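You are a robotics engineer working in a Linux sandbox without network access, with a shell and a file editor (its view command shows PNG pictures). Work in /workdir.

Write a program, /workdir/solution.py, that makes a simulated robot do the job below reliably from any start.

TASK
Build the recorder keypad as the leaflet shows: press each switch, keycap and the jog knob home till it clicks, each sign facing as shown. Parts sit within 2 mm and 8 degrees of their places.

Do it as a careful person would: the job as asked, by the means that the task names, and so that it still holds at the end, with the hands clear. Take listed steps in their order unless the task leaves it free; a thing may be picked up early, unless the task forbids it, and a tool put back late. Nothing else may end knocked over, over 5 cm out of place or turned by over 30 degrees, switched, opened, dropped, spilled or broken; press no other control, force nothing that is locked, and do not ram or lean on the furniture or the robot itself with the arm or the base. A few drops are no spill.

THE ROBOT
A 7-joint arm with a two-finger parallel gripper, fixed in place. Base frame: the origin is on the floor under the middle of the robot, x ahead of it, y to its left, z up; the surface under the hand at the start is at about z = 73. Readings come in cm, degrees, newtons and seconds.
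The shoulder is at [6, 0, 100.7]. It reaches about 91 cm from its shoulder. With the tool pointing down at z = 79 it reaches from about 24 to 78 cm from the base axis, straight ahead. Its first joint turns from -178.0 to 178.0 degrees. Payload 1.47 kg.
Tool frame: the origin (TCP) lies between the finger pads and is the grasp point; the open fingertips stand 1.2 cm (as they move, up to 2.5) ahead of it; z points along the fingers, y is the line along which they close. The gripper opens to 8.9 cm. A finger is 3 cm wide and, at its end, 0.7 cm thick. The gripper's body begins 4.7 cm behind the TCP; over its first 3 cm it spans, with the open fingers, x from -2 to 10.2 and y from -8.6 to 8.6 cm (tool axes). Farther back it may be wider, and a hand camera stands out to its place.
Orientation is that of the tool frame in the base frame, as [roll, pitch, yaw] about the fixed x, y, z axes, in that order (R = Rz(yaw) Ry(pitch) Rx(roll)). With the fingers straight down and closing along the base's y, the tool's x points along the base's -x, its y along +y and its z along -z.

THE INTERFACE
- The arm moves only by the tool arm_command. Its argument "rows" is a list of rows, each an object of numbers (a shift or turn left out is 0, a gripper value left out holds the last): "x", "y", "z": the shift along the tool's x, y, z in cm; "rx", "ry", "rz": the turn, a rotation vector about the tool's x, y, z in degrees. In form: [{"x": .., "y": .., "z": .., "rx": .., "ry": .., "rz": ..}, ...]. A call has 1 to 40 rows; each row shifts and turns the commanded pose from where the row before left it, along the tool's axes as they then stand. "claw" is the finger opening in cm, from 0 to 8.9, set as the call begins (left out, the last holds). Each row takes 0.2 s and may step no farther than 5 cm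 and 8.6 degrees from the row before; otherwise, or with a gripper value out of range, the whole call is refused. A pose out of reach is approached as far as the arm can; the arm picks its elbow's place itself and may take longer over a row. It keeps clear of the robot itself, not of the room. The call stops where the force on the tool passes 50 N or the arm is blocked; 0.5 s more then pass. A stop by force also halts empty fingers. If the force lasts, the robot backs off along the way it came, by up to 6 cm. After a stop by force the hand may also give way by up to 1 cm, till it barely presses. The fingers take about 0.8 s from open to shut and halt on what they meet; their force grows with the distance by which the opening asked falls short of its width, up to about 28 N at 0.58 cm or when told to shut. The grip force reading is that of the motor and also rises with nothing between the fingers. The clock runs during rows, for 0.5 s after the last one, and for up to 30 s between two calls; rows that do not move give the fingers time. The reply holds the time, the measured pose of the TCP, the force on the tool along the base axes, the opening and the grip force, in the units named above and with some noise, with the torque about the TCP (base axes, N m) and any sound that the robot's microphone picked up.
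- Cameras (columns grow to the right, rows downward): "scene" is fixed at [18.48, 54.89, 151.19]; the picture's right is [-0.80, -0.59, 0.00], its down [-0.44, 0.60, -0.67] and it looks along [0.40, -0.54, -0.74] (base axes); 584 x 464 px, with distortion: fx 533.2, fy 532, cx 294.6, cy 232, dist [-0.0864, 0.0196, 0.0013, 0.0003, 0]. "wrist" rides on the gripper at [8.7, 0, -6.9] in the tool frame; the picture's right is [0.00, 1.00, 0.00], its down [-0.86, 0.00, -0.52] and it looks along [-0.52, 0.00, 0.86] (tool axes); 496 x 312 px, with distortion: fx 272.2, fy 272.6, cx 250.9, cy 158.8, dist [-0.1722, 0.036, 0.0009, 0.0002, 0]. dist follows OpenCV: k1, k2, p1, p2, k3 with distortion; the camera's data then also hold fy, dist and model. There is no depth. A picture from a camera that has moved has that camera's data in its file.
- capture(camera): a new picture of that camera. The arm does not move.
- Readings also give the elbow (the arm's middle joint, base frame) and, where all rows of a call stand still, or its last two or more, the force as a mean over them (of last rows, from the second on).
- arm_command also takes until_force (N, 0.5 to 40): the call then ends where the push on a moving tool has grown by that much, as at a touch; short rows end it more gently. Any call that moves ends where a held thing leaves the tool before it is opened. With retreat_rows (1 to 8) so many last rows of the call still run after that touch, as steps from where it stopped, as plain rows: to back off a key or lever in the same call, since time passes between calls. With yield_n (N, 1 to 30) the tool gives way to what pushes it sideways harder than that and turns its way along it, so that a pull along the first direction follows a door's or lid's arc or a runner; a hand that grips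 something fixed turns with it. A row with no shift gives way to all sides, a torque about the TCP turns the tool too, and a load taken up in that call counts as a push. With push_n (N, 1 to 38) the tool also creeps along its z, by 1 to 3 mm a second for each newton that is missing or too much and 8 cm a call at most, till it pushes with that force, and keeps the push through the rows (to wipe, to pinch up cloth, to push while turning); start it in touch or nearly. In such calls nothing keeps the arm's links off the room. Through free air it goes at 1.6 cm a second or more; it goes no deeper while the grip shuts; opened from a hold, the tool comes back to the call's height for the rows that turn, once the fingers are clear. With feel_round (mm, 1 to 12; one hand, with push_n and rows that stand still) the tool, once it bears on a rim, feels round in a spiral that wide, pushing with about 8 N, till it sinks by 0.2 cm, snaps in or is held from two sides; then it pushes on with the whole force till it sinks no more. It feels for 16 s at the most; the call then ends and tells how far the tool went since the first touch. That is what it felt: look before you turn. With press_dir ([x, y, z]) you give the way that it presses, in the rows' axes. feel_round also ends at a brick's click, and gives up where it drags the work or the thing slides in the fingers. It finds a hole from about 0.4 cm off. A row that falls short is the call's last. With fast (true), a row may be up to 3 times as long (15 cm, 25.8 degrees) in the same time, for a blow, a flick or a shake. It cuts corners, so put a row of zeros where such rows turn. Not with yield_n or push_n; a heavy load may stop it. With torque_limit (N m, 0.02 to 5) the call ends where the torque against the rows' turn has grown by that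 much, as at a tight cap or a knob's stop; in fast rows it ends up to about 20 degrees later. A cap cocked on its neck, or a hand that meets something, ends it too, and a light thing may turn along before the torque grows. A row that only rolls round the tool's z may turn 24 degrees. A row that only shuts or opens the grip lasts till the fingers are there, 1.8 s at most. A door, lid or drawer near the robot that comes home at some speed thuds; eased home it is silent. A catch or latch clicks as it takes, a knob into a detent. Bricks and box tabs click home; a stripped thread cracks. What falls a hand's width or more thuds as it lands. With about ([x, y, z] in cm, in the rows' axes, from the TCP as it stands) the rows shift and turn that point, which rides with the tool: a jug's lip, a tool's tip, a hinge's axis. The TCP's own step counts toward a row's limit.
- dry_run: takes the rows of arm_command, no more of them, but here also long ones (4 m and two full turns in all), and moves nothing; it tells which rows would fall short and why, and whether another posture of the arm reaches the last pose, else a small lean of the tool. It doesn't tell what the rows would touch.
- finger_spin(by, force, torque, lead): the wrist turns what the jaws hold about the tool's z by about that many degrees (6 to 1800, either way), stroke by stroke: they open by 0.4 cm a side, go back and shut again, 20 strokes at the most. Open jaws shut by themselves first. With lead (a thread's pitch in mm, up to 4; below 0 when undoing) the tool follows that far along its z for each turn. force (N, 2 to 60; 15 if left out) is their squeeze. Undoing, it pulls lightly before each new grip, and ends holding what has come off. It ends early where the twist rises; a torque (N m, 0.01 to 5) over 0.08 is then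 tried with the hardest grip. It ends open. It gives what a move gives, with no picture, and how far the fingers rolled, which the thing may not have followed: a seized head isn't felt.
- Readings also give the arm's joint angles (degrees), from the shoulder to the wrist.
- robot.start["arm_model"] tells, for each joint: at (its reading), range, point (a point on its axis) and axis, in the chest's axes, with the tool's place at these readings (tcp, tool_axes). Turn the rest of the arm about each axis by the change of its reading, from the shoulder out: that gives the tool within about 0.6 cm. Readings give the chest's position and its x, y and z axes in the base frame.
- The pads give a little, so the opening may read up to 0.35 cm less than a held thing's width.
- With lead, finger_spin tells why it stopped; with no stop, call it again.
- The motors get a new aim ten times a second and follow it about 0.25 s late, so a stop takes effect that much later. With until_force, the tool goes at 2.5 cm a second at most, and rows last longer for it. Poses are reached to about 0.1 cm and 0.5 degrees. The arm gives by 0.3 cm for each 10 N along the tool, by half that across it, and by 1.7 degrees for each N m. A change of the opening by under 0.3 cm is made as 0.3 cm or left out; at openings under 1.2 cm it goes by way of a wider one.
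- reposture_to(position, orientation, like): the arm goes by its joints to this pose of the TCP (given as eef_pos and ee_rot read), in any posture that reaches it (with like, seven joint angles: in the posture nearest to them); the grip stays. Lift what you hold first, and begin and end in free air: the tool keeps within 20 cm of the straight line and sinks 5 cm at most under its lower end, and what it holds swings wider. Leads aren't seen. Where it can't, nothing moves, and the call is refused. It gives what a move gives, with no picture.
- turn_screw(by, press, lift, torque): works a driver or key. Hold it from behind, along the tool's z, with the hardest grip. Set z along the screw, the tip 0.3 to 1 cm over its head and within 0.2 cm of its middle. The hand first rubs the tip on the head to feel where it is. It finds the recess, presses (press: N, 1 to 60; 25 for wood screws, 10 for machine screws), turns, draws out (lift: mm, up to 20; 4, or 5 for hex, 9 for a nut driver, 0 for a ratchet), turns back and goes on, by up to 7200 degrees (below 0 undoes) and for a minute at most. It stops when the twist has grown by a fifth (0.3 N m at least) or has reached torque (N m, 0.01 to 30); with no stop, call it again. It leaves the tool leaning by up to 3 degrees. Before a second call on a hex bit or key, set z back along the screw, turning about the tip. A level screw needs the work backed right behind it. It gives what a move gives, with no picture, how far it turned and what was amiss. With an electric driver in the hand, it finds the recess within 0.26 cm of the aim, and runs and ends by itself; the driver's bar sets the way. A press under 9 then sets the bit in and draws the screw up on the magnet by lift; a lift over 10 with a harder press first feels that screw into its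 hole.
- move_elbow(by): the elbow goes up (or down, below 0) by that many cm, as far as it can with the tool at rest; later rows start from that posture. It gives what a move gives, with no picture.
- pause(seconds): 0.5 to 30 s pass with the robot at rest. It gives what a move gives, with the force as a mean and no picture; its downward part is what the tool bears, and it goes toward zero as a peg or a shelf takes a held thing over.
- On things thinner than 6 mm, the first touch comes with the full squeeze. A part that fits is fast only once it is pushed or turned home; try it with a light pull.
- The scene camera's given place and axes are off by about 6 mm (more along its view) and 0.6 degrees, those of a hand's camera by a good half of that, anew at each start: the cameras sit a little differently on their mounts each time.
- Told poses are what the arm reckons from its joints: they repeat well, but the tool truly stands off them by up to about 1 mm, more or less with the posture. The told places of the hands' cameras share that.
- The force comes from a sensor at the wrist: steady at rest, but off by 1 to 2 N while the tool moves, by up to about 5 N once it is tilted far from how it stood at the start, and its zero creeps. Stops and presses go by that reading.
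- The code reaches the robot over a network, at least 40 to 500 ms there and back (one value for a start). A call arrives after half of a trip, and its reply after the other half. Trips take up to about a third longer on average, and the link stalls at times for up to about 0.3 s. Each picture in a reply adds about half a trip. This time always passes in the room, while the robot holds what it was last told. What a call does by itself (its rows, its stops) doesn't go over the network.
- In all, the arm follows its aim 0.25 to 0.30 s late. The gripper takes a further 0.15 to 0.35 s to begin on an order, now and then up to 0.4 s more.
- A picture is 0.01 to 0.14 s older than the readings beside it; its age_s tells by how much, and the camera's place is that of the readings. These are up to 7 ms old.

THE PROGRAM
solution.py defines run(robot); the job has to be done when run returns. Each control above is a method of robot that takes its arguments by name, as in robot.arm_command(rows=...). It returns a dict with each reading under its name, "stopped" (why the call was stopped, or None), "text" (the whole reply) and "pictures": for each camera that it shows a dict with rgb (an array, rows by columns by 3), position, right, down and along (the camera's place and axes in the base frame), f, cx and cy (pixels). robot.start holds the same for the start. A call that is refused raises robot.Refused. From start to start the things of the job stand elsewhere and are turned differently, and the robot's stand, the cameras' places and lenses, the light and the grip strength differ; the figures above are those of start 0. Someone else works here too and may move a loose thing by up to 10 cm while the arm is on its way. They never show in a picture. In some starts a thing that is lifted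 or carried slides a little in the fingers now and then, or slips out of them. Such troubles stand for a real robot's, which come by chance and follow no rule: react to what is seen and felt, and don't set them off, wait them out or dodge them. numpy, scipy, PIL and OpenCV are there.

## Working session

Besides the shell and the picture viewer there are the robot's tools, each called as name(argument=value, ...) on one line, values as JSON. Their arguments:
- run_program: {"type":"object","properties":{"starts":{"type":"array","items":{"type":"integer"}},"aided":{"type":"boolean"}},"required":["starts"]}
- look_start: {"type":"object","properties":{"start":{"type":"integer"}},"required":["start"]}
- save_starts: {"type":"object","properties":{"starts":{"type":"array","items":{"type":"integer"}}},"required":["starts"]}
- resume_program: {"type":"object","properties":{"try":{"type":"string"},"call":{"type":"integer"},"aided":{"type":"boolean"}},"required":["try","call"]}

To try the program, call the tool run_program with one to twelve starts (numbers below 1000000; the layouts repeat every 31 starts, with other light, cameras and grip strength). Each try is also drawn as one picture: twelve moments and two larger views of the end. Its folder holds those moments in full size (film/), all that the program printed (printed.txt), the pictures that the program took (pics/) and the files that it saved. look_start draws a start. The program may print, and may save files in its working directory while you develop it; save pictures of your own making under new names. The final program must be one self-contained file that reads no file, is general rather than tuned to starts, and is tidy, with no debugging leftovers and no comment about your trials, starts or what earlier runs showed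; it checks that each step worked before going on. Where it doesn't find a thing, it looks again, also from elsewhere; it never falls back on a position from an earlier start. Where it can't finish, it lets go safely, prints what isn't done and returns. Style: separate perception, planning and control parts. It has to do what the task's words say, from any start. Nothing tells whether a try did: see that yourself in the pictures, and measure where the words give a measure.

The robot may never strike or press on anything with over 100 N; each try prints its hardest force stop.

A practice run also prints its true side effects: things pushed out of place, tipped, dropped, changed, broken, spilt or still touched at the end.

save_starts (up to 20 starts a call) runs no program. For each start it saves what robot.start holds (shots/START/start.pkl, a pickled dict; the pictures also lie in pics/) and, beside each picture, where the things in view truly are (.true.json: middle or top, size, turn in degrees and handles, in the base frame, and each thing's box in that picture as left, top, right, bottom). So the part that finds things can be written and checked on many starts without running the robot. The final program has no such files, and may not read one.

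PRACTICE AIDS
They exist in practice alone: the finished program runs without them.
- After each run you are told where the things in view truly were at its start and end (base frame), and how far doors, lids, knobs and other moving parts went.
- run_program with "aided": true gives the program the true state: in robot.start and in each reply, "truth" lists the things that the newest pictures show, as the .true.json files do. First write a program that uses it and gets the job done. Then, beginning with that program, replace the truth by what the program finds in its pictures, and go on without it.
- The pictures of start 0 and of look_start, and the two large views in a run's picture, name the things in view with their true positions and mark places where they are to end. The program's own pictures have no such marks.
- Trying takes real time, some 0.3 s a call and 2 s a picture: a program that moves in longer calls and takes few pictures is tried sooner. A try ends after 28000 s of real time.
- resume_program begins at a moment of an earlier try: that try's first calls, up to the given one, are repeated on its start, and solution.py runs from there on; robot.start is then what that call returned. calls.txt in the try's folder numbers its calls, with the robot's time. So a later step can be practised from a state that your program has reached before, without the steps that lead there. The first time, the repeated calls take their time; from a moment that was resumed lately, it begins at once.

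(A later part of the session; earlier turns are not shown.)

```bash
cd /workdir && cat dev/build.sh && wc -l src/* && cat src/h_job.py
```

```text
#!/bin/sh
# build.sh [dev|final]
cd /workdir; cat src/[a-z]_*.py > dev/lib.py
[ "$1" = dev ] && cat dev/lib.py dev/trace.py > solution.py
[ "$1" = final ] && cp dev/lib.py solution.py
python -m pyflakes dev/lib.py 2>/dev/null; true
  222 src/a_geometry.py
  111 src/b_picture.py
  242 src/b_scene.py
  284 src/c_parts.py
  187 src/c_search.py
   69 src/c_world.py
   84 src/d_kinematics.py
  107 src/e_room.py
  193 src/f_grasp.py
   97 src/g_arm.py
  275 src/h_job.py
 1871 total
class Builder:
    """Works through the leaflet's steps."""

    def __init__(self, robot):
        self.arm = Arm(robot)
        self.kinematics = self.arm.kinematics
        self.scene = None
        self.held = None    # the part in the fingers, with its pose in the tool's axes
        self.surveys = itertools.count()
        self.aim_error = np.zeros(3)    # where the seats were felt to be, from where they were seen (tool axes)

    def furniture(self):
        return list(self.scene.fixed().values()) if self.scene else []

    def look_from(self, view, **options):
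        self.arm.travel(view, self.furniture(), **options)
        return self.arm.look()

    def aim_at(self, target, tool, **options):
        return self.look_from(plan_aim(target, tool, self.kinematics, self.furniture()), **options)

    def look_over(self, board):
        views = plan_survey(board, self.arm.pose, next(self.surveys), self.kinematics, self.furniture())
        return [self.look_from(view, claw=0) for view in views]

    def look_around(self, case):
        views = plan_circuit(case[:3, 3], self.arm.pose, self.kinematics, self.furniture())
        return [self.look_from(view) for view in views]

    def get_bearings(self):
        """Finds the board from high up, then all on and around it; the case serves to calibrate the camera."""
        calibration, side = self.arm.calibration, np.copysign(1, self.arm.pose[1, 3])
        places = lattice([54], side * np.array([18, -18, -45, 45]), [DESK_Z])
        views = plan_sweep(places, np.copysign([90, 45, 0], -self.arm.joints[6]), 45, self.kinematics, [])
        self.arm.reposture(views[0])
        overview = [self.look_from(views[0], claw=0)]
        for view in views[1:]:
            overview.append(self.look_from(view))
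            calibration.cast = colour_cast(overview)
            if (board := find_board(overview)) is not None:
                break
        else:
            raise Setback("the work board is not in sight")
        pictures = self.look_over(board)
        board, case = find_board(overview + pictures), find_case(overview + pictures, 0)
        if board is None or case is None:
            raise Setback("the case is not in sight")
        if (case := calibrate(pictures, self.look_around(case), board, case)) is None:
            self.arm.calibration = Calibration()
            raise Setback("the views of the case do not agree")
        calibration.margin = 3
        self.scene = Scene(Bench(overview + pictures, board), case)
        self.scene.take_stock(pictures)

    def survey(self):
        """Looks over the whole desk for the case and the loose parts."""
        if self.scene is None:
            return self.get_bearings()
        scene, pictures = self.scene, self.look_over(self.scene.bench.board)
        if (case := find_case(pictures, scene.steps_done)) is None:
            raise Setback("the case is not in sight")
        if np.abs(apply(case, KEY_PLACES) - apply(scene.case, KEY_PLACES)).max() > 0.25:
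            scene.case, _ = fit_edges(self.look_around(case), case, case_edges(scene.steps_done),
                                      (1, 1, 1, 0.1, 0.1, 0.1))
        scene.take_stock(pictures)

    def inspect(self, guess):
        """Measures a loose part from close by; it leaves the list of loose parts."""
        scene, pictures, part = self.scene, [], None
        scene.loose.remove(guess)
        for view in plan_views(guess.middle, self.arm.pose, self.kinematics, self.furniture(), 3):
            pictures.append(self.look_from(view))
            if len(pictures) > 1:
                part = confirm(pictures, guess, scene.fixed())
                if part is not None and part.resting and tilt_of(part.pose) < 1:
                    break
        if part is None or any(np.linalg.norm(part.middle - other.middle) < 0.6 for other in scene.fitted()):
            scene.mistaken.append(guess)
            raise Setback("it is not where it was seen")
        return part

    def pick(self, part, transfer):
        """Takes the part; gives the tool pose at which to let go, corrected for how it was taken."""
        arm = self.arm
        seen = sight(self.aim_at(part.middle, transfer.grasp, claw=transfer.opening), part)
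        if not is_where_expected(seen, part, 0.35):
            raise Setback("it has moved")
        grasp = shifted(transfer.grasp, seen.middle - part.middle)
        closing = grasp[:3, 1]
        near = shifted(grasp, 2.0 * unit(Z - closing[2] * closing))
        arm.move(at_travel_height(near), near)
        got_there = arm.feel_to(grasp, 4, 0.3) or arm.feel_to(grasp, 3, 0.1)
        if not got_there and np.linalg.norm(arm.offset_from(grasp)) > 0.3:
            self.scene.failed_grasps.append(grasp)
            raise Setback("the fingers met something on their way down")
        arm.centre_on(grasp, closing)
        arm.set_fingers(0)
        square_on = abs(transfer.width - FITS[part.kind].width) < 0.02
        if arm.opening < 0.5 or square_on and abs(arm.opening / transfer.width - 1) > (0.05 if transfer.final else 0.2):
            arm.set_fingers(transfer.opening)
            self.scene.failed_grasps.append(grasp)
            raise Setback("the fingers did not get a proper hold")
        off = make_pose(position=twist_between(grasp, arm.pose)[:3] * (1, 0, 1))
        self.held = Part(part.kind, inverse(transfer.grasp @ off) @ part.pose)
        arm.move(*straight_path(arm.pose, near, 0.7), at_travel_height(near))
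        return transfer.release @ off

    def set_down(self, release, opening):
        """Lowers the held part till it touches, and lets go."""
        arm, scene = self.arm, self.scene
        arm.travel(at_travel_height(release), self.furniture())
        if arm.feel_to(shifted(release, 0.4 * Z), 4, 0.4):
            arm.feel_to(shifted(release, -0.5 * Z), 2, 0.07)
        elif arm.pose[2, 3] > release[2, 3] + 1.2:
            scene.occupied = np.vstack([scene.occupied, release[:2, 3]])
            raise Setback("something lies where it was to be put down")
        scene.loose.insert(0, Part(self.held.kind, arm.pose @ self.held.pose))
        self.let_go(opening)

    def let_go(self, opening):
        self.arm.set_fingers(opening)
        self.held = None
        self.arm.move(shifted(self.arm.pose, 0.7 * Z), at_travel_height(shifted(self.arm.pose, Z)))

    def clear_hand(self):
        """Puts down what the fingers still hold, and lifts the hand."""
        if self.held is not None and self.arm.opening > 0.5:
            spot = free_spots(self.scene, self.arm.pose[:3, 3], self.kinematics)[0]
            self.set_down(plan_parking(self.held, spot, self.kinematics), min(self.arm.opening + 1, 8.9))
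        self.held = None
        self.arm.move(at_travel_height(self.arm.pose))

    def stage(self, part):
        """Moves a part to a free spot and turns it toward upright; False if the hand cannot get at it."""
        spots = free_spots(self.scene, part.middle, self.kinematics)
        transfer = plan_staging(part, spots, self.kinematics, self.scene.blocks(), self.scene.failed_grasps)
        if transfer is not None:
            self.set_down(self.pick(part, transfer), transfer.width + 1)
        return transfer is not None

    def put_in(self, release, place):
        """Checks the held part and the case in one picture, and lowers the part into its seat."""
        scene, in_case = self.scene, inverse(self.scene.case) @ release
        picture = self.aim_at(apply(scene.case, place), release)
        if has_slid(picture, self.held):
            raise Setback("it has slid in the fingers")
        if not scene.follow_case(picture, place):
            raise Setback("the case has moved")
        offset = self.feel_for_seat(scene.case @ in_case @ make_pose(position=self.aim_error))
        self.aim_error = np.clip(self.aim_error + offset * (0.3, 0.7, 0), -0.15, 0.15)

    def touch_down(self, goal, drop):
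        """Lowers the held part toward a pose till it bears on something, `drop` higher if it misses its seat."""
        arm, up = self.arm, -goal[:3, 2]
        over = shifted(goal, (drop + 0.3) * up)
        if arm.offset_from(over)[2] < 0.2:
            arm.move(shifted(arm.pose, 0.35 * up), shifted(over, 0.1 * up))
        elif not arm.feel_to(over, 6, 0.3):
            raise Setback("something lies on its seat")
        arm.centre_on(over, goal[:3, :2])
        if arm.feel_to(shifted(goal, -0.6 * up), 2.5, 0.06):
            raise Setback("its seat is no longer there")

    def feel_for_seat(self, release):
        """Sets the held part down at one spot after another till it sinks in; gives that spot's offset."""
        arm, fit = self.arm, FITS[self.held.kind]
        rim_height = drop = fit.entry - fit.loose
        near = release @ make_pose(position=-(drop + 1.2) * Z)
        arm.move(at_travel_height(near), near)
        if self.held.kind in CAPS:    # a cap sinks so little that the stem's top is felt first
            self.touch_down(release @ make_pose(position=0.45 * Y), drop)
            arm.push(GAUGING_FORCE)
            rim_height = arm.offset_from(release)[2]
        deep_enough, offset, misses = rim_height - 0.55 * drop, np.zeros(3), []
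        while len(misses) < PROBES:
            self.touch_down(release @ make_pose(position=offset), drop)
            if arm.offset_from(release)[2] > deep_enough:
                arm.push(SEATING_FORCE)
            if (reached := arm.offset_from(release))[2] < deep_enough or arm.clicked:
                return offset
            misses.append(reached)
            deep_enough = max(deep_enough, min(reached[2] - 0.75 * drop, 0.35))
            deepest = min(misses, key=lambda miss: miss[2])
            offset = deepest * (1, 1, 0) if deepest[2] < deep_enough and len(misses) % 2 else likeliest_seat(misses)
        raise Setback("it does not go into its seat")

    def press_home(self, part):
        """Presses on the part with the shut fingers, harder and harder till it clicks."""
        arm, axes = self.arm, self.arm.pose[:3, :3]
        picture = self.aim_at(part.middle, arm.pose, claw=0)
        seen = sight(picture, part, np.eye(6)[:2], SEATED_SHAPES)
        if not arm.clicked and not is_where_expected(seen, part, 0.3):
            raise Setback("it does not sit straight")
        if not arm.clicked and not faces_right(picture, seen):
            raise Setback("its sign faces the wrong way")
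        up, along = self.scene.case[:3, 2], self.scene.case[:3, 0]
        top = tool_at(turn(swing(axes[:, 2], -up)) @ axes,
                      seen.middle + SHAPES[part.kind].height / 2 * up + 0.25 * along, 0.0)
        near = shifted(top, 0.45 * up)
        arm.move(at_travel_height(near), near)
        if arm.feel_to(shifted(top, -0.5 * up), 2, 0.08):
            raise Setback("it is no longer in its seat")
        for force in PRESS_FORCES:
            if not arm.clicked:
                arm.push(force)
        self.scene.steps_done += arm.clicked
        arm.move(*straight_path(arm.pose, near, 0.2), shifted(at_travel_height(near), Z))
        if not arm.clicked:
            raise Setback("it did not click")

    def attempt(self, kind, place):
        """One handling toward a step: the part goes into its seat, or first to a free spot."""
        scene = self.scene
        guesses = scene.in_the_way(place) + [part for part in scene.loose if part.kind == kind]
        if not guesses:
            scene.mistaken.clear()
            scene.failed_grasps.clear()
            raise Setback("it is not in sight")
        part, transfer = self.inspect(guesses[0]), None
        if part.kind == kind:
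            transfer = plan_fitting(part, scene.seat(kind, place), self.kinematics, scene.blocks(), scene.failed_grasps)
        if transfer is not None:
            self.arm.clicked = False
            self.put_in(self.pick(part, transfer), place)
            placed = Part(kind, self.arm.pose @ self.held.pose)
            self.let_go(transfer.opening)
            self.press_home(placed)
        elif not self.stage(part):
            self.make_room(part)

    def make_room(self, part):
        """Moves away the nearest neighbour of a part that the hand cannot get at."""
        gaps = {other: np.linalg.norm(other.middle - part.middle) for other in self.scene.loose}
        self.scene.loose.append(part)
        if min(gaps.values(), default=np.inf) > 5 or not self.stage(self.inspect(min(gaps, key=gaps.get))):
            self.scene.mistaken.append(part)
            raise Setback("the hand cannot get at it")

    def steps_done(self):
        return self.scene.steps_done if self.scene else 0

    def build(self):
        stale, attempts = True, [0] * len(STEPS)
        while (step := self.steps_done()) < len(STEPS) and attempts[step] < ATTEMPTS:
            attempts[step] += 1
            try:
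                if stale:
                    self.clear_hand()
                    self.survey()
                    stale = False
                self.attempt(*STEPS[step])
            except Setback as setback:
                print(f"{step_name(step)}: {setback}; looking again")
                stale = True

    def withdraw(self):
        """Puts down whatever is still held, at another spot if need be, and lifts the hand well clear."""
        for _ in range(3):
            with contextlib.suppress(Setback):
                self.clear_hand()
                self.arm.move(shifted(self.arm.pose, 10 * Z))
                break


def step_name(index):
    kind = STEPS[index][0]
    return f"switch {index + 1}" if kind == "switch" else "jog knob" if kind == "knob" else f"{kind} keycap"


def run(robot):
    builder = Builder(robot)
    builder.build()
    builder.withdraw()
    left = [step_name(index) for index in range(builder.steps_done(), len(STEPS))]
    print("Not done: " + ", ".join(left) if left else "The keypad is built: all 13 parts clicked home.")
```

```bash
cd /workdir && cat src/c_world.py
```

```text
# ======================================================================================
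# Perception: the whole desk
# ======================================================================================


class Scene:
    """What is known of the desk: the bench, the case, and the loose and the fitted parts."""

    def __init__(self, bench, case):
        self.bench, self.case = bench, case
        self.steps_done = 0
        self.loose = []
        self.mistaken = []                 # guesses that a close look did not bear out
        self.failed_grasps = []
        self.occupied = np.zeros((0, 2))   # places that were not seen to be bare

    def fixed(self):
        return dict(self.bench.blocks(), case=block_under(self.case, CASE_HALF))

    def seat(self, kind, place):
        return self.case @ make_pose(position=place + FITS[kind].home * Z)

    def fitted(self):
        return [Part(kind, self.seat(kind, place)) for kind, place in STEPS[:self.steps_done]]

    def shaft(self):
        return Block(self.case @ make_pose(position=SHAFT_PLACE + 0.55 * Z), np.array([0.3, 0.3, 0.55]))

    def blocks(self):
        parts = self.loose + self.fitted()
        return [*self.fixed().values(), self.shaft(), *(block for part in parts for block in part.blocks())]

    def in_the_way(self, place):
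        """The loose parts that lie on the case at or near one of its places."""
        on_case = [part for part in self.loose if apply(inverse(self.case), part.middle)[2] > -0.4
                   and self.fixed()["case"].distance(part.middle) < 3.5]
        return [part for part in on_case
                if np.linalg.norm((part.middle - apply(self.case, place))[:2]) < 3 + SHAPES[part.kind].radius]

    def take_stock(self, pictures):
        """Finds the loose parts anew; each cap takes its best guess, and the switches the places left."""
        plan, fixed = Plan(), self.fixed()
        things = lay_out_things(pictures, plan, fixed)
        _, seen = plan.lay_out(pictures, [picture.free for picture in pictures], BOARD_Z)
        self.occupied = plan.xy[(blur(things, 1) > 0.6) | (seen == 0)]
        wanted = [kind for kind, _ in STEPS[self.steps_done:]]
        fitted, self.loose = self.fitted(), []
        for guess in sorted(find_parts(pictures, plan, things, fixed), key=lambda part: part.kind == "switch"):
            rivals = [(part, 0.8 * SHAPES[part.kind].radius) for part in self.loose + fitted]
            rivals += [(part, 1.5) for part in self.mistaken if part.kind == guess.kind]
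            taken = any(np.linalg.norm(part.middle - guess.middle) < reach for part, reach in rivals)
            is_shaft = guess.kind != "knob" and self.shaft().distance(guess.middle) < 0.6
            if guess.kind in wanted and not taken and not is_shaft:
                self.loose.append(guess)
                if guess.kind != "switch":
                    wanted.remove(guess.kind)

    def follow_case(self, picture, place):
        """Corrects the case's pose by a close picture of one of its places; False if it is no longer about there."""
        pose, share = fit_edges([picture], self.case, case_edges(self.steps_done), (0.3, 0.3, 1e-4, 1e-5, 1e-5, 0.03))
        keys = key_edges(self.steps_done)
        nearest = keys[np.abs(keys[:, 0] - place[0] - 0.5) < 2.7]
        pose, key_share = fit_edges([picture], pose, nearest, (0.1, 0.1, 1e-4, 1e-5, 1e-5, 1e-5), (4, 2.5))
        is_there = share > 0.28 and (key_share > 0.25 or not len(nearest))
        if is_there:
            self.case = pose
        return is_there
```

```bash
cd /workdir && cat src/a_geometry.py src/b_picture.py src/b_scene.py
```

```text
"""Builds the recorder keypad: six switches, six keycaps and the jog knob, in the leaflet's order.

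Lengths are in cm, angles in degrees, and poses are 4 x 4 matrices in the base frame.
The file has four parts: geometry, perception, planning and control.
"""
import contextlib
import itertools
from dataclasses import dataclass, field
from functools import cached_property

import cv2
import numpy as np
from scipy import ndimage
from scipy.spatial import KDTree
from scipy.spatial.transform import Rotation

DESK_Z = 73.0
DESK_HALF_WIDTH = 46.0

# Half sizes of the things on the desk.
BOARD_HALF = np.array([32.0, 12.0, 0.4])
HOLDER_HALF = np.array([12.0, 1.7, 0.6])
LEAFLET_HALF = np.array([16.0, 21.0, 2.5])    # up the sheet, across it, and the stand behind it
LEAFLET_SLOPE = 60.0
LEAFLET_LEAD = 0.65    # the plane of the sheet meets the desk this far before its foot
POCKET_PLACES = [np.array([4.0 * i - 10, 0.0, 0.0]) for i in range(6)]
POCKET_DEPTH = 0.8
BOARD_Z = DESK_Z + 2 * BOARD_HALF[2]

# The case, measured from the middle of its top.
CASE_HALF = np.array([10.5, 4.0, 1.1])
HOLE_HALF = 0.71
KEY_PLACES = [np.array([-8.6 + 2.4 * i, 0.6, 0.0]) for i in range(6)]
SHAFT_PLACE = np.array([7.65, 0.2, 0.0])

# The leaflet's steps: the switches and then the caps from left to right, and the knob last.
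CAPS = ("white", "blue", "black", "green", "yellow", "red")
STEPS = [*zip(["switch"] * 6, KEY_PLACES), *zip(CAPS, KEY_PLACES), ("knob", SHAFT_PLACE)]


@dataclass(frozen=True)
class Fit:
    """How a kind of part is gripped and goes into its place. Heights count from its foot."""
    width: float
    band: tuple      # the heights between which its sides can be gripped
    tip: float       # the height of the fingertips that put it in
    period: int      # it is the same when turned by this much
    home: float      # its foot over the case's top once it has clicked
    loose: float     # how much higher it sits before the click
    entry: float     # how much higher it stands when it misses its seat
    settles: int     # let go at up to this tilt, it comes to stand upright


FITS = {"switch": Fit(1.56, (0.8, 1.6), 0.97, 90, -0.8, 0.1, 0.46, 0),
        "knob": Fit(4.2, (0.0, 1.5), 0.25, 30, 0.1, 0.1, 1.0, 35),
        **{cap: Fit(1.8, (0.0, 1.1), 0.2, period, 0.8, 0.2, 0.4, 30)
           for cap, period in zip(CAPS, (360, 360, 90, 360, 180, 90))}}

CAMERA_IN_TOOL = np.array([8.7, 0.0, -6.9])
FINGER_HALF_WIDTH = 1.5
TRAVEL_HEIGHT = 6.8    # of the hand's lowest point, over the desk
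TRAVEL_STEP = 3.5
LEAST_ROOM = 0.09
PROBES = 14
GAUGING_FORCE = 4
SEATING_FORCE = 7
PRESS_FORCES = (9, 14, 18, 22, 26, 30)
REGRASP_COST = 5.0
ATTEMPTS = 14    # handlings for one step, before it is given up
FINGER_GAPS = ((0.45, 0.0), (0.22, 0.7))    # beside a part as they come down, and what each choice costs

# ======================================================================================
# Geometry
# ======================================================================================

X, Y, Z = np.eye(3)
QUARTERS = (0, 90, 180, 270)


def unit(vector):
    return vector / np.linalg.norm(vector, axis=-1, keepdims=True)


def wrap(angle, period=360.0):
    return (angle + period / 2) % period - period / 2


def turn(rotation_vector):
    return Rotation.from_rotvec(rotation_vector, degrees=True).as_matrix()


def turn_vector(rotation):
    return Rotation.from_matrix(rotation).as_rotvec(degrees=True)


def swing(start, end):
    """The rotation vector of the shortest turn that takes one direction to another."""
    axis = np.cross(start, end)
    sine = np.linalg.norm(axis)
    angle = np.degrees(np.arctan2(sine, start @ end))
    return (axis / sine if sine > 1e-9 else X) * angle


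def bearing(vector):
    return np.degrees(np.arctan2(vector[1], vector[0]))


def angle_of(cosine):
    return np.degrees(np.arccos(np.clip(cosine, -1, 1)))


def tilt_of(pose):
    return angle_of(pose[2, 2])


def make_pose(rotation=np.eye(3), position=(0, 0, 0)):
    pose = np.eye(4)
    pose[:3, :3], pose[:3, 3] = rotation, position
    return pose


def inverse(pose):
    return make_pose(pose[:3, :3].T, -pose[:3, :3].T @ pose[:3, 3])


def apply(pose, points):
    return np.asarray(points) @ pose[:3, :3].T + pose[:3, 3]


def shifted(pose, shift):
    return make_pose(pose[:3, :3], pose[:3, 3] + shift)


def nudged(pose, twist):
    """The pose moved by a shift (cm) and a turn (radians), both in its own axes."""
    return pose @ make_pose(turn(np.degrees(twist[3:])), twist[:3])


def twist_between(start, end):
    """The inverse of nudged."""
    change = inverse(start) @ end
    return np.r_[change[:3, 3], np.radians(turn_vector(change[:3, :3]))]


def pointing_down(heading, pitch=0.0):
    """Tool axes with the camera's side toward `heading`; a positive pitch raises the camera."""
    return turn(heading * Z) @ np.diag([1.0, -1.0, -1.0]) @ turn(pitch * Y)


def rectangle(half_x, half_y, z=0.0, x=0.0, y=0.0):
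    """Corners, counter-clockwise seen from above."""
    return np.array([[x + i * half_x, y + j * half_y, z]
                     for i, j in ((-1, -1), (1, -1), (1, 1), (-1, 1))])


def disc(radius, z, corners=12):
    angles = np.linspace(0, 2 * np.pi, corners, endpoint=False)
    return np.column_stack([radius * np.cos(angles), radius * np.sin(angles), np.full(corners, z)])


def square(half, z):
    return rectangle(half, half, z)


@dataclass
class Block:
    """A box that the hand has to keep clear of."""
    pose: np.ndarray
    half: np.ndarray

    def distance(self, points):
        excess = np.abs(apply(inverse(self.pose), points)) - self.half
        return np.linalg.norm(np.maximum(excess, 0), axis=-1) + np.minimum(excess.max(axis=-1), 0)

    def corners(self):
        return apply(self.pose, lattice(*np.outer(self.half, [-1, 1])))

    def top_under(self, points):
        """The height of its top under each point; the desk's where a point is not over it."""
        local = apply(inverse(self.pose), points)
        over = np.all(np.abs(local[..., :2]) < self.half[:2], axis=-1)
        return np.where(over, points[..., 2] - local[..., 2] + self.half[2], DESK_Z)


def clearance(points, blocks):
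    """The least distance from each set of points (..., n, 3) to the desk and the blocks."""
    distance = points[..., 2] - DESK_Z
    for block in blocks:
        distance = np.minimum(distance, block.distance(points))
    return distance.min(axis=-1)


def tip_depth(opening):
    """How far the fingertips stand ahead of the TCP; they swing on links of 5.5 cm."""
    return np.sqrt(5.5 ** 2 - ((opening - 1.8) / 2) ** 2) - 3.0


def lattice(*axes):
    return np.array(list(itertools.product(*axes)), float)


def finger_points(opening):
    """Points on the two fingers, which thicken 0.8 cm behind their tips; z counts from the tips."""
    across = np.linspace(-FINGER_HALF_WIDTH, FINGER_HALF_WIDTH, 13)
    rims = across[[0, -1]]
    one = np.vstack([lattice(across, [0, 0.66], [0]), lattice(rims, [0, 0.68], [-0.27, -0.54, -0.8]),
                     lattice(across, [1.33], [-0.8]), lattice(across[::2], [1.0], [-0.8]),
                     lattice(across[2:-2:2], [1.33], [-1.4, -2.2]),
                     lattice(rims, [0, 1.33], [-1.1, -1.4, -1.8, -2.3, -2.9, -3.6])]) + opening / 2 * Y
    return np.vstack([one, one * [1, -1, 1]])


def body_points(opening):
    """Points on the knuckles, the body and the camera; z counts from the fingertips."""
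    knuckle = opening / 2 + 4.2
    body = np.vstack([lattice([-2, 2], np.linspace(-knuckle, knuckle, 7), [-4.7, -6.3, -8]),
                      lattice([6.5, 10.2], [-3, 0, 3], [-4.9, -9]),
                      lattice([-4.2, 4.2], np.linspace(-5.5, 5.5, 7), [-9, -14]),
                      lattice([-7.5, 5], [-4.5, 4.5], [-14, -20])]) - tip_depth(opening) * Z
    return np.vstack([body, lattice([-1.9, 1.9], [1.6 - knuckle, knuckle - 1.6], [-4.4])])


# ======================================================================================
# Perception: pictures and colours
# ======================================================================================

BOARD_TONES = np.array([0.44, -0.02, 4.56], np.float32)
WOOD_TONES = np.array([-0.36, 0.07, 4.95], np.float32)


def tones(rgb):
    """Log colour as (blue over red, green over both, brightness)."""
    mix = np.array([[-1, 0, 1], [-0.5, 1, -0.5], [1 / 3, 1 / 3, 1 / 3]], np.float32)
    return np.log(np.asarray(rgb, np.float32) + 8) @ mix.T


def blur(image, sigma):
    return cv2.GaussianBlur(image.astype(np.float32), (0, 0), sigma)


def spread(image, weight, sigma):
    """Smooths an image by its weighted pixels alone, which also fills in the others."""
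    weight = weight.astype(np.float32)
    overall = (image * weight[..., None]).sum(axis=(0, 1)) / (weight.sum() + 1e-6)
    return ((blur(image * weight[..., None], sigma) + 1e-3 * overall)
            / (blur(weight, sigma)[..., None] + 1e-3))


def sample(image, pixels):
    """Image values at (rows, columns, 2) pixel places; zero outside the image."""
    return cv2.remap(image, pixels.astype(np.float32), None, cv2.INTER_LINEAR)


def colour_cast(pictures):
    """The shift in tone that best explains both the board's blue and the desk's brown."""
    seen = np.vstack([tones(blur(picture.rgb, 1.5))[picture.free > 0][::7] for picture in pictures])
    bins = np.linspace(-0.6, 0.6, 121), np.linspace(-0.2, 0.2, 81)
    votes = np.prod([ndimage.gaussian_filter(np.histogram2d(*(seen - surface)[:, :2].T, bins)[0], 2)
                     for surface in (BOARD_TONES, WOOD_TONES)], axis=0)
    best = np.unravel_index(votes.argmax(), votes.shape)
    return np.float32([*(edges[k:k + 2].mean() for edges, k in zip(bins, best)), 0])


@dataclass
class Calibration:
    """How the hand's camera truly sits, relative to where it is told to be, and how it tints."""
    correction: np.ndarray = field(default_factory=make_pose)
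    margin: int = 12    # pixels by which the fingers may be off in a picture
    cast: np.ndarray = None


class Picture:
    """A picture of the hand's camera, with its lens and its place."""

    def __init__(self, data, tool, opening, calibration):
        self.rgb = data["rgb"].astype(np.float32)
        axes = np.column_stack([data["right"], data["down"], data["along"]])
        self.told = make_pose(Rotation.from_matrix(axes).as_matrix(), data["position"])
        self.focal = np.array([data["f"], data.get("fy", data["f"])])
        self.centre = np.array([data["cx"], data["cy"]])
        self.distortion = data.get("dist", np.zeros(5))
        self.tool, self.calibration = tool, calibration
        self.free = self._beside_fingers(opening)

    @property
    def camera(self):
        return self.told @ self.calibration.correction

    def pixels(self, points):
        """Pixel places of points given in the camera's axes."""
        k1, k2, p1, p2, k3 = self.distortion
        x, y = np.moveaxis(points[..., :2] / np.maximum(points[..., 2:], 0.5), -1, 0)
        r2 = x * x + y * y
        capped = np.minimum(r2, 2.5)
        radial = 1 + capped * (k1 + capped * (k2 + capped * k3))
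        return np.stack([x * radial + 2 * p1 * x * y + p2 * (r2 + 2 * x * x),
                         y * radial + 2 * p2 * x * y + p1 * (r2 + 2 * y * y)],
                        axis=-1) * self.focal + self.centre

    def project(self, points):
        return self.pixels(apply(inverse(self.camera), points))

    def outline(self, points):
        return cv2.convexHull(np.round(self.project(points)).astype(np.int32))

    def shows(self, point):
        around = self.project(point + rectangle(0.7, 0.7))
        return sample(self.free, around[None]).min() > 0.99

    def _beside_fingers(self, opening):
        hidden = np.zeros(self.rgb.shape[:2], np.uint8)
        width = [-FINGER_HALF_WIDTH, FINGER_HALF_WIDTH]
        finger = np.vstack([lattice(width, [0, 0.7], [0]), lattice(width, [0, 1.5], [-1.6, -4.6])])
        knuckle = np.vstack([lattice([-1.9, 1.9], [0.2, 1.9], [-3.2]),
                             lattice([-1.9, 1.9], [-0.6, 4.6], [-6.8])])
        for piece, side in itertools.product((finger, knuckle), (1, -1)):
            points = (piece + [0, opening / 2, tip_depth(opening)]) * [1, side, 1]
            cv2.fillConvexPoly(hidden, self.outline(apply(self.tool, points)), 1)
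        size = 2 * self.calibration.margin + 1
        return 1 - cv2.dilate(hidden, np.ones((size, size), np.uint8)).astype(np.float32)

    @cached_property
    def tones(self):
        """Without the colour cast and the broad shadows, for which board and desk are the reference."""
        raw = tones(blur(self.rgb, 0.7)) - self.calibration.cast
        small = raw[::4, ::4]
        offset = small - np.where(small[..., :1] > 0, BOARD_TONES, WOOD_TONES)
        known = (self.free[::4, ::4] > 0) & np.all(np.abs(offset) < (0.16, 0.05, 0.9), axis=-1)
        light = spread(offset, ndimage.binary_erosion(known), 7)
        raw[..., 2] -= cv2.resize(light[..., 2], raw.shape[1::-1])
        return raw


# ======================================================================================
# Perception: the work board, the holder, the leaflet and the case
# ======================================================================================


def rim(corners, spacing, undercut=0.02):
    """Points along a level outline, each with the direction in which the side below it faces."""
    rows = []
    for start, end in zip(corners, np.roll(corners, -1, axis=0)):
        length = np.linalg.norm(end - start)
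        along, margin = (end - start) / length, min(0.4, length / 4)
        for distance in np.linspace(margin, length - margin, max(3, round(length / spacing))):
            rows.append(np.r_[start + distance * along, np.cross(along, Z) - undercut * Z])
    return np.array(rows)


def measure_edges(picture, pose, edges, reach):
    """Finds the rim points that stand out against what lies behind them.

    Gives those points, where they are seen, the direction of search in the picture, and how many
    points were looked for.
    """
    eye = apply(inverse(pose), picture.camera[:3, 3])
    edges = edges[np.sum((eye - edges[:, :3]) * edges[:, 3:], axis=1) < -0.6]
    points, outward = edges[:, :3], edges[:, 3:]
    if not len(points):
        return points, np.zeros((0, 2)), np.zeros((0, 2)), 0
    pixels = picture.project(apply(pose, points))
    along = unit(picture.project(apply(pose, points + 0.05 * np.cross(Z, outward))) - pixels)
    across = along[:, ::-1] * [1, -1]
    steps = np.arange(-reach - 1, reach + 1.1, 0.5)
    lines = pixels[:, None] + steps[:, None] * across[:, None]
    profile = np.mean([sample(picture.rgb, lines + k * along[:, None]) for k in range(-3, 4)], axis=0)
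    slope = np.linalg.norm(ndimage.gaussian_filter1d(profile, 1.6, axis=1, order=1), axis=-1)
    peak = 2 + np.argmax((slope * np.exp(-0.5 * (steps / reach) ** 2))[:, 2:-2], axis=1)
    rows = np.arange(len(peak))
    peak += np.argmax([slope[rows, peak + k] for k in (-1, 0, 1)], axis=0) - 1
    before, top, after = (slope[rows, peak + k] for k in (-1, 0, 1))
    offset = steps[peak] + 0.25 * (after - before) / np.maximum(2 * top - before - after, 1e-6)
    in_view = sample(picture.free, lines).min(axis=1) > 0.99
    good = in_view & (top > 2.5) & (top >= np.maximum(before, after))
    return points[good], (pixels + offset[:, None] * across)[good], across[good], in_view.sum()


def fit_edges(pictures, pose, edges, leeway, reaches=(8, 4, 2.5), calibrate=False):
    """Moves a pose till its edges match the pictures; with `calibrate`, the camera moves too.

    `leeway` tells how far each of the pose's six values may be off. Gives the pose and the
    share of the points in view that match.
    """
    start, calibration = pose, pictures[0].calibration
    leeway = np.r_[leeway, [0.4] * 3, [0.01] * 3] if calibrate else np.asarray(leeway)

    def misfit(change, measured):
        correction = nudged(calibration.correction, change[6:]) if calibrate else calibration.correction
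        moved = nudged(pose, change[:6])
        return np.concatenate([
            np.sum((picture.pixels(apply(inverse(picture.told @ correction) @ moved, points)) - seen)
                   * across, axis=1) for picture, (points, seen, across, _) in zip(pictures, measured)])

    for reach in reaches:
        measured = [measure_edges(picture, pose, edges, reach) for picture in pictures]
        for scale in (reach / 2, reach / 3, reach / 5):
            error = misfit(np.zeros(len(leeway)), measured)
            slopes = np.column_stack([(misfit(step, measured) - error) / 1e-4
                                      for step in 1e-4 * np.eye(len(leeway))])
            weighted = slopes.T / (scale ** 2 + error ** 2)
            gone = twist_between(start, pose)
            if calibrate:
                gone = np.r_[gone, twist_between(np.eye(4), calibration.correction)]
            change = -np.linalg.solve(weighted @ slopes + np.diag(leeway ** -2.0),
                                      weighted @ error + gone / leeway ** 2)
            pose = nudged(pose, change[:6])
            if calibrate:
                calibration.correction = nudged(calibration.correction, change[6:])
    matches = np.sum(np.abs(misfit(np.zeros(len(leeway)), measured)) < 1.0)
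    return pose, matches / max(20, sum(count for *_, count in measured))


class Plan:
    """A grid over the desk on which pictures are laid out as if seen from above."""
    CELL = 0.3

    def __init__(self, low=(28.0, -66.0), high=(94.0, 66.0)):
        self.xy = np.stack(np.meshgrid(*(np.arange(a, b, self.CELL) for a, b in zip(low, high))), axis=-1)

    def points(self, z):
        return np.dstack([self.xy, np.full(self.xy.shape[:2], z)])

    def lay_out(self, pictures, images, z):
        """The mean of one image per picture, on the level z, and the weight of what was seen."""
        total, weights = 0.0, 0.0
        points = self.points(z)
        for picture, image in zip(pictures, images):
            pixels = picture.project(points)
            nearness = (25 / np.linalg.norm(points - picture.camera[:3, 3], axis=-1)) ** 2
            weight = sample(picture.free, pixels) * nearness
            total, weights = total + weight * sample(image.astype(np.float32), pixels), weights + weight
        return (total / (weights + 1e-6)).astype(np.float32), weights

    def find(self, layout, z, pattern, radius, yaws, allowed=True):
        """The pose on the level z at which a pattern (a function of x and y) fits best."""
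        steps = np.arange(-round(radius / self.CELL), round(radius / self.CELL) + 1) * self.CELL
        grid = np.stack(np.meshgrid(steps, steps), axis=-1)
        best, found = -np.inf, None
        for yaw in yaws:
            x, y = np.moveaxis(grid @ turn(yaw * Z)[:2, :2], -1, 0)
            score = cv2.filter2D(layout, -1, pattern(x, y).astype(np.float32), borderType=cv2.BORDER_REPLICATE)
            score = np.where(allowed, score, -np.inf)
            if score.max() > best:
                best = score.max()
                found = make_pose(turn(yaw * Z), self.points(z).reshape(-1, 3)[score.argmax()])
        return found


def slab_pattern(half):
    """Rewards what fills a rectangle and penalises what goes on around it."""
    def pattern(x, y):
        outside = np.maximum(np.abs(x) - half[0], np.abs(y) - half[1])
        inside, around = outside < 0, (outside > 0.3) & (outside < 2.0)
        return inside / inside.sum() - around / around.sum()
    return pattern


def leaflet_pattern(x, y):
    """The sheet's pale foot, with bare desk before and beside it."""
    foot = (x > 0) & (x < 1.2) & (np.abs(y) < LEAFLET_HALF[1])
    bare = (x > -1.2) & (x < 1.2) & (np.abs(y) < LEAFLET_HALF[1] + 4) & ~foot
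    return foot * 1.0 - bare


def is_pale(picture):
    return (np.abs(picture.tones[..., 0] - 0.04) < 0.22) & (picture.tones[..., 2] > 4.45)


def is_like(picture, surface):
    """The pixels that have a surface's colour, lit or in shadow."""
    return np.all(np.abs(picture.tones - surface * (1.1, 1.1, 0.93)) < (0.21, 0.07, 0.8), axis=-1)


def find_board(pictures):
    """The middle of the blue board's top; its x runs along the board and its y away from the robot."""
    plan = Plan()
    blue, seen = plan.lay_out(pictures, [is_like(picture, BOARD_TONES) for picture in pictures], BOARD_Z)
    if blue.sum() * Plan.CELL ** 2 < 1.5 * BOARD_HALF[0] * BOARD_HALF[1]:
        return None

    def pattern(x, y):
        return (np.abs(x) < BOARD_HALF[0]) & (np.abs(y) < BOARD_HALF[1])

    return plan.find(np.where(seen > 0, blue - 0.3, 0), BOARD_Z, pattern, 35, range(-150, -29, 2))


def key_edges(steps_done):
    """At each key, the rim of the hole, of the switch's orange plate or of the cap."""
    stages = [(square(HOLE_HALF, 0)[::-1], 0.12), (square(0.345, 0.86), 1.0), (square(0.875, 1.85), 0.1)]
    keys = [stages[(steps_done > key) + (steps_done > key + len(KEY_PLACES))] for key in range(len(KEY_PLACES))]
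    return np.vstack([rim(place + outline, 0.4, undercut) for place, (outline, undercut) in zip(KEY_PLACES, keys)])


def case_edges(steps_done):
    return np.vstack([rim(rectangle(CASE_HALF[0] - 0.05, CASE_HALF[1] - 0.02, -0.06), 0.5), key_edges(steps_done)])


def find_case(pictures, steps_done):
    """The middle of the case's top; its x points to the knob's end."""
    plan, z = Plan(), BOARD_Z + 2 * CASE_HALF[2]
    layout, _ = plan.lay_out(pictures, map(is_pale, pictures), z)

    def pattern(x, y):
        keys = np.any([np.maximum(np.abs(x - a), np.abs(y - b)) < 0.7 for a, b, _ in KEY_PLACES], axis=0)
        return slab_pattern(CASE_HALF)(x, y) - 0.25 * keys / keys.sum()

    rough = plan.find(layout, z, pattern, 14, range(0, 360, 4))
    pose, share = fit_edges(pictures, rough, case_edges(steps_done), (1, 1, 0.5, 0.04, 0.04, 0.1))
    return pose if share > 0.15 else None


def fit_board(pictures, rough, height_leeway):
    """Fits the board by its rim, which is rounded and so shows a little below its top."""
    edges = rim(rectangle(*BOARD_HALF[:2], z=-0.21), 1)
    return fit_edges(pictures, rough, edges, (1, 1, height_leeway, 1e-5, 1e-5, 0.05))


def settle_height(pictures, board, case):
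    """Moves the camera, and the case with it, till the board is seen at its known height."""
    board, share = fit_board(pictures, board, 0.3)
    error = board[2, 3] - BOARD_Z if share > 0.6 else 0.0
    return fit_edges(pictures, shifted(case, -error * Z), case_edges(0), (1, 1, 0.002, 0.1, 0.1, 0.1),
                     (4, 2.5, 2.5), calibrate=True)[0]


def calibrate(pictures, circuit, board, case):
    """Finds how the camera sits, from views of the case with the hand turned ever farther.

    Gives the case's pose, or None if the views cannot be made to agree.
    """
    leeway = (1, 1, 0.12, 0.02, 0.02, 0.1)
    for first_reach in (9, 15, 22):
        pictures[0].calibration.correction, pose = np.eye(4), case
        for count in range(1, len(circuit) + 1):
            pose, _ = fit_edges(pictures + circuit[:count], shifted(pose, (case[2, 3] - pose[2, 3]) * Z),
                                case_edges(0), leeway, (first_reach, 7, 3), calibrate=True)
        pose, share = fit_edges(pictures + circuit, pose, case_edges(0), (1, 1, 1, 0.1, 0.1, 0.1),
                                (6, 4, 2.5, 2.5), calibrate=True)
        if share > 0.68:
            return settle_height(pictures + circuit, board, pose)
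    return None


class Bench:
    """The things that stay where they are: the board, the switch holder and the leaflet."""

    def __init__(self, pictures, board):
        plan = Plan()
        self.board, _ = fit_board(pictures, board, 1e-4)
        along, away, _ = np.moveaxis(apply(inverse(self.board), plan.points(DESK_Z)), -1, 0)
        pale = [is_pale(picture) for picture in pictures]

        z = BOARD_Z + 2 * HOLDER_HALF[2]
        rough = plan.find(plan.lay_out(pictures, pale, z)[0], z, slab_pattern(HOLDER_HALF), 15,
                          range(-180, 0, 3), (np.abs(away) < BOARD_HALF[1] + 3) & (np.abs(along) < 20))
        self.holder, _ = fit_edges(pictures, rough, rim(rectangle(*HOLDER_HALF[:2]), 0.7),
                                   (1, 1, 1e-4, 1e-5, 1e-5, 0.05), (5, 2.5))

        facing = bearing(self.board[:3, 1])
        rough = plan.find(plan.lay_out(pictures, pale, DESK_Z)[0], DESK_Z, leaflet_pattern, 26,
                          facing + np.arange(-20, 20.1, 0.5),
                          (away > BOARD_HALF[1]) & (away < BOARD_HALF[1] + 14) & (np.abs(along) < 20))
        foot = lattice([0], np.arange(1 - LEAFLET_HALF[1], LEAFLET_HALF[1] - 1), [0], [1], [0], [0])
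        self.leaflet, _ = fit_edges(pictures, rough, foot, (1, 1e-3, 1e-3, 1e-4, 1e-4, 0.05))

    def blocks(self):
        slope = self.leaflet @ make_pose(turn(-LEAFLET_SLOPE * Y), -LEAFLET_LEAD * X)
        return {"board": block_under(self.board, BOARD_HALF), "holder": block_under(self.holder, HOLDER_HALF),
                "leaflet": block_under(slope @ make_pose(position=LEAFLET_HALF[0] * X), LEAFLET_HALF)}


def block_under(top, half):
    return Block(top @ make_pose(position=-half[2] * Z), half)
```

```bash
cd /workdir && sh dev/build.sh final && awk '{ if (length($0) > 120) print FILENAME": "FNR }' solution.py; grep -n -i -E "trace|truth|debug|pickle|open\(|imwrite|FAKE" solution.py; wc -l solution.py; python -c "import solution"; cat src/g_arm.py; ls; nproc
```

```text
1871 solution.py
# ======================================================================================
# Control
# ======================================================================================


class Setback(Exception):
    """A step did not work, so the desk has to be looked at again."""


class Arm:
    """Moves the hand and keeps its latest readings."""

    def __init__(self, robot):
        self.robot, self.kinematics, self.calibration = robot, Kinematics(robot.start), Calibration()
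        self.clicked = False
        self._note(robot.start)

    def _note(self, reply):
        """Takes the readings; True if the call was not stopped."""
        self.pose = make_pose(Rotation.from_euler("xyz", reply["ee_rot"], degrees=True).as_matrix(), reply["eef_pos"])
        self.joints, self.opening = np.array(reply["joint angles"]), reply["gripper_width"]
        self._listen(reply)
        return not reply.get("stopped")

    def _listen(self, reply):
        self.clicked |= "snap" in str(reply.get("heard"))

    def _command(self, rows, **options):
        try:
            reply = self.robot.arm_command(rows=rows, **options)
        except self.robot.Refused as refusal:
            raise Setback(f"a move was refused ({refusal})") from refusal
        ran_through = self._note(reply)
        if "left the tool" in str(reply.get("stopped")):
            raise Setback("it slipped out of the fingers")
        return ran_through

    def offset_from(self, pose):
        """Where the tool stands along another pose's x and y, and how far short of it."""
        return twist_between(pose, self.pose)[:3] * (1, 1, -1)

    def follow(self, path, **options):
        twists = [twist_between(start, end) for start, end in zip([self.pose] + path, path)]
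        rows = [dict(zip(("x", "y", "z", "rx", "ry", "rz"), np.r_[twist[:3], np.degrees(twist[3:])].tolist()))
                for twist in twists]
        return all(self._command(rows[first:first + 40], **options) for first in range(0, len(rows), 40))

    def move(self, *goals, **options):
        """Goes through free air, straight from one goal to the next."""
        path = [pose for start, end in zip((self.pose, *goals), goals) for pose in straight_path(start, end, 2.0)]
        if not self.follow(path, **options):
            raise Setback("a move was cut short")

    def feel_to(self, goal, force, step):
        """Goes slowly; False if something is touched on the way."""
        return self.follow(straight_path(self.pose, goal, step), until_force=force)

    def centre_on(self, goal, directions):
        """Trims the tool's place along the directions. It bobs, as a tiny move alone is not carried out."""
        for _ in range(5):
            error = goal[:3, 3] - self.pose[:3, 3]
            if np.abs(error @ directions).max() < 0.033:
                break
            self.move(shifted(self.pose, 0.6 * error + 0.2 * Z), shifted(self.pose, 0.6 * error))

    def reposture(self, goal):
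        like = self.kinematics.posture(goal)
        if like is not None:
            angles = Rotation.from_matrix(goal[:3, :3]).as_euler("xyz", degrees=True)
            with contextlib.suppress(self.robot.Refused):
                self._note(self.robot.reposture_to(position=goal[:3, 3].tolist(), orientation=angles.tolist(),
                                                   like=like.tolist()))

    def travel(self, goal, blocks, **options):
        """Goes over everything to a pose at travel height; an elbow that has sagged is raised first."""
        high = shifted(at_travel_height(self.pose), 5 * Z)
        if abs(self.joints[2]) > 28 and hand_clearance(high, self.opening, blocks) > 8:
            self.move(high)
            self.reposture(high)
        start = at_travel_height(self.pose)
        path = straight_path(self.pose, start, 2.0) if start[2, 3] > self.pose[2, 3] + 0.3 else []
        if not self.follow(path + plan_travel(start, self.joints, goal, self.kinematics, blocks) + [goal], **options):
            raise Setback("a move was cut short")

    def set_fingers(self, opening):
        self._command([{"z": 0.0}], claw=float(opening))

    def push(self, force):
        """Presses along the fingers and gives way sideways, so that the light case is not dragged."""
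        self._command([{"z": 0.0}] * 6, push_n=force, yield_n=1)

    def look(self):
        reply = self.robot.capture(camera="wrist")
        self._listen(reply)
        return Picture(reply["pictures"]["wrist"], self.pose, self.opening, self.calibration)


dev
pics
runs
shots
solution.py
src
start0
tmp
2
```

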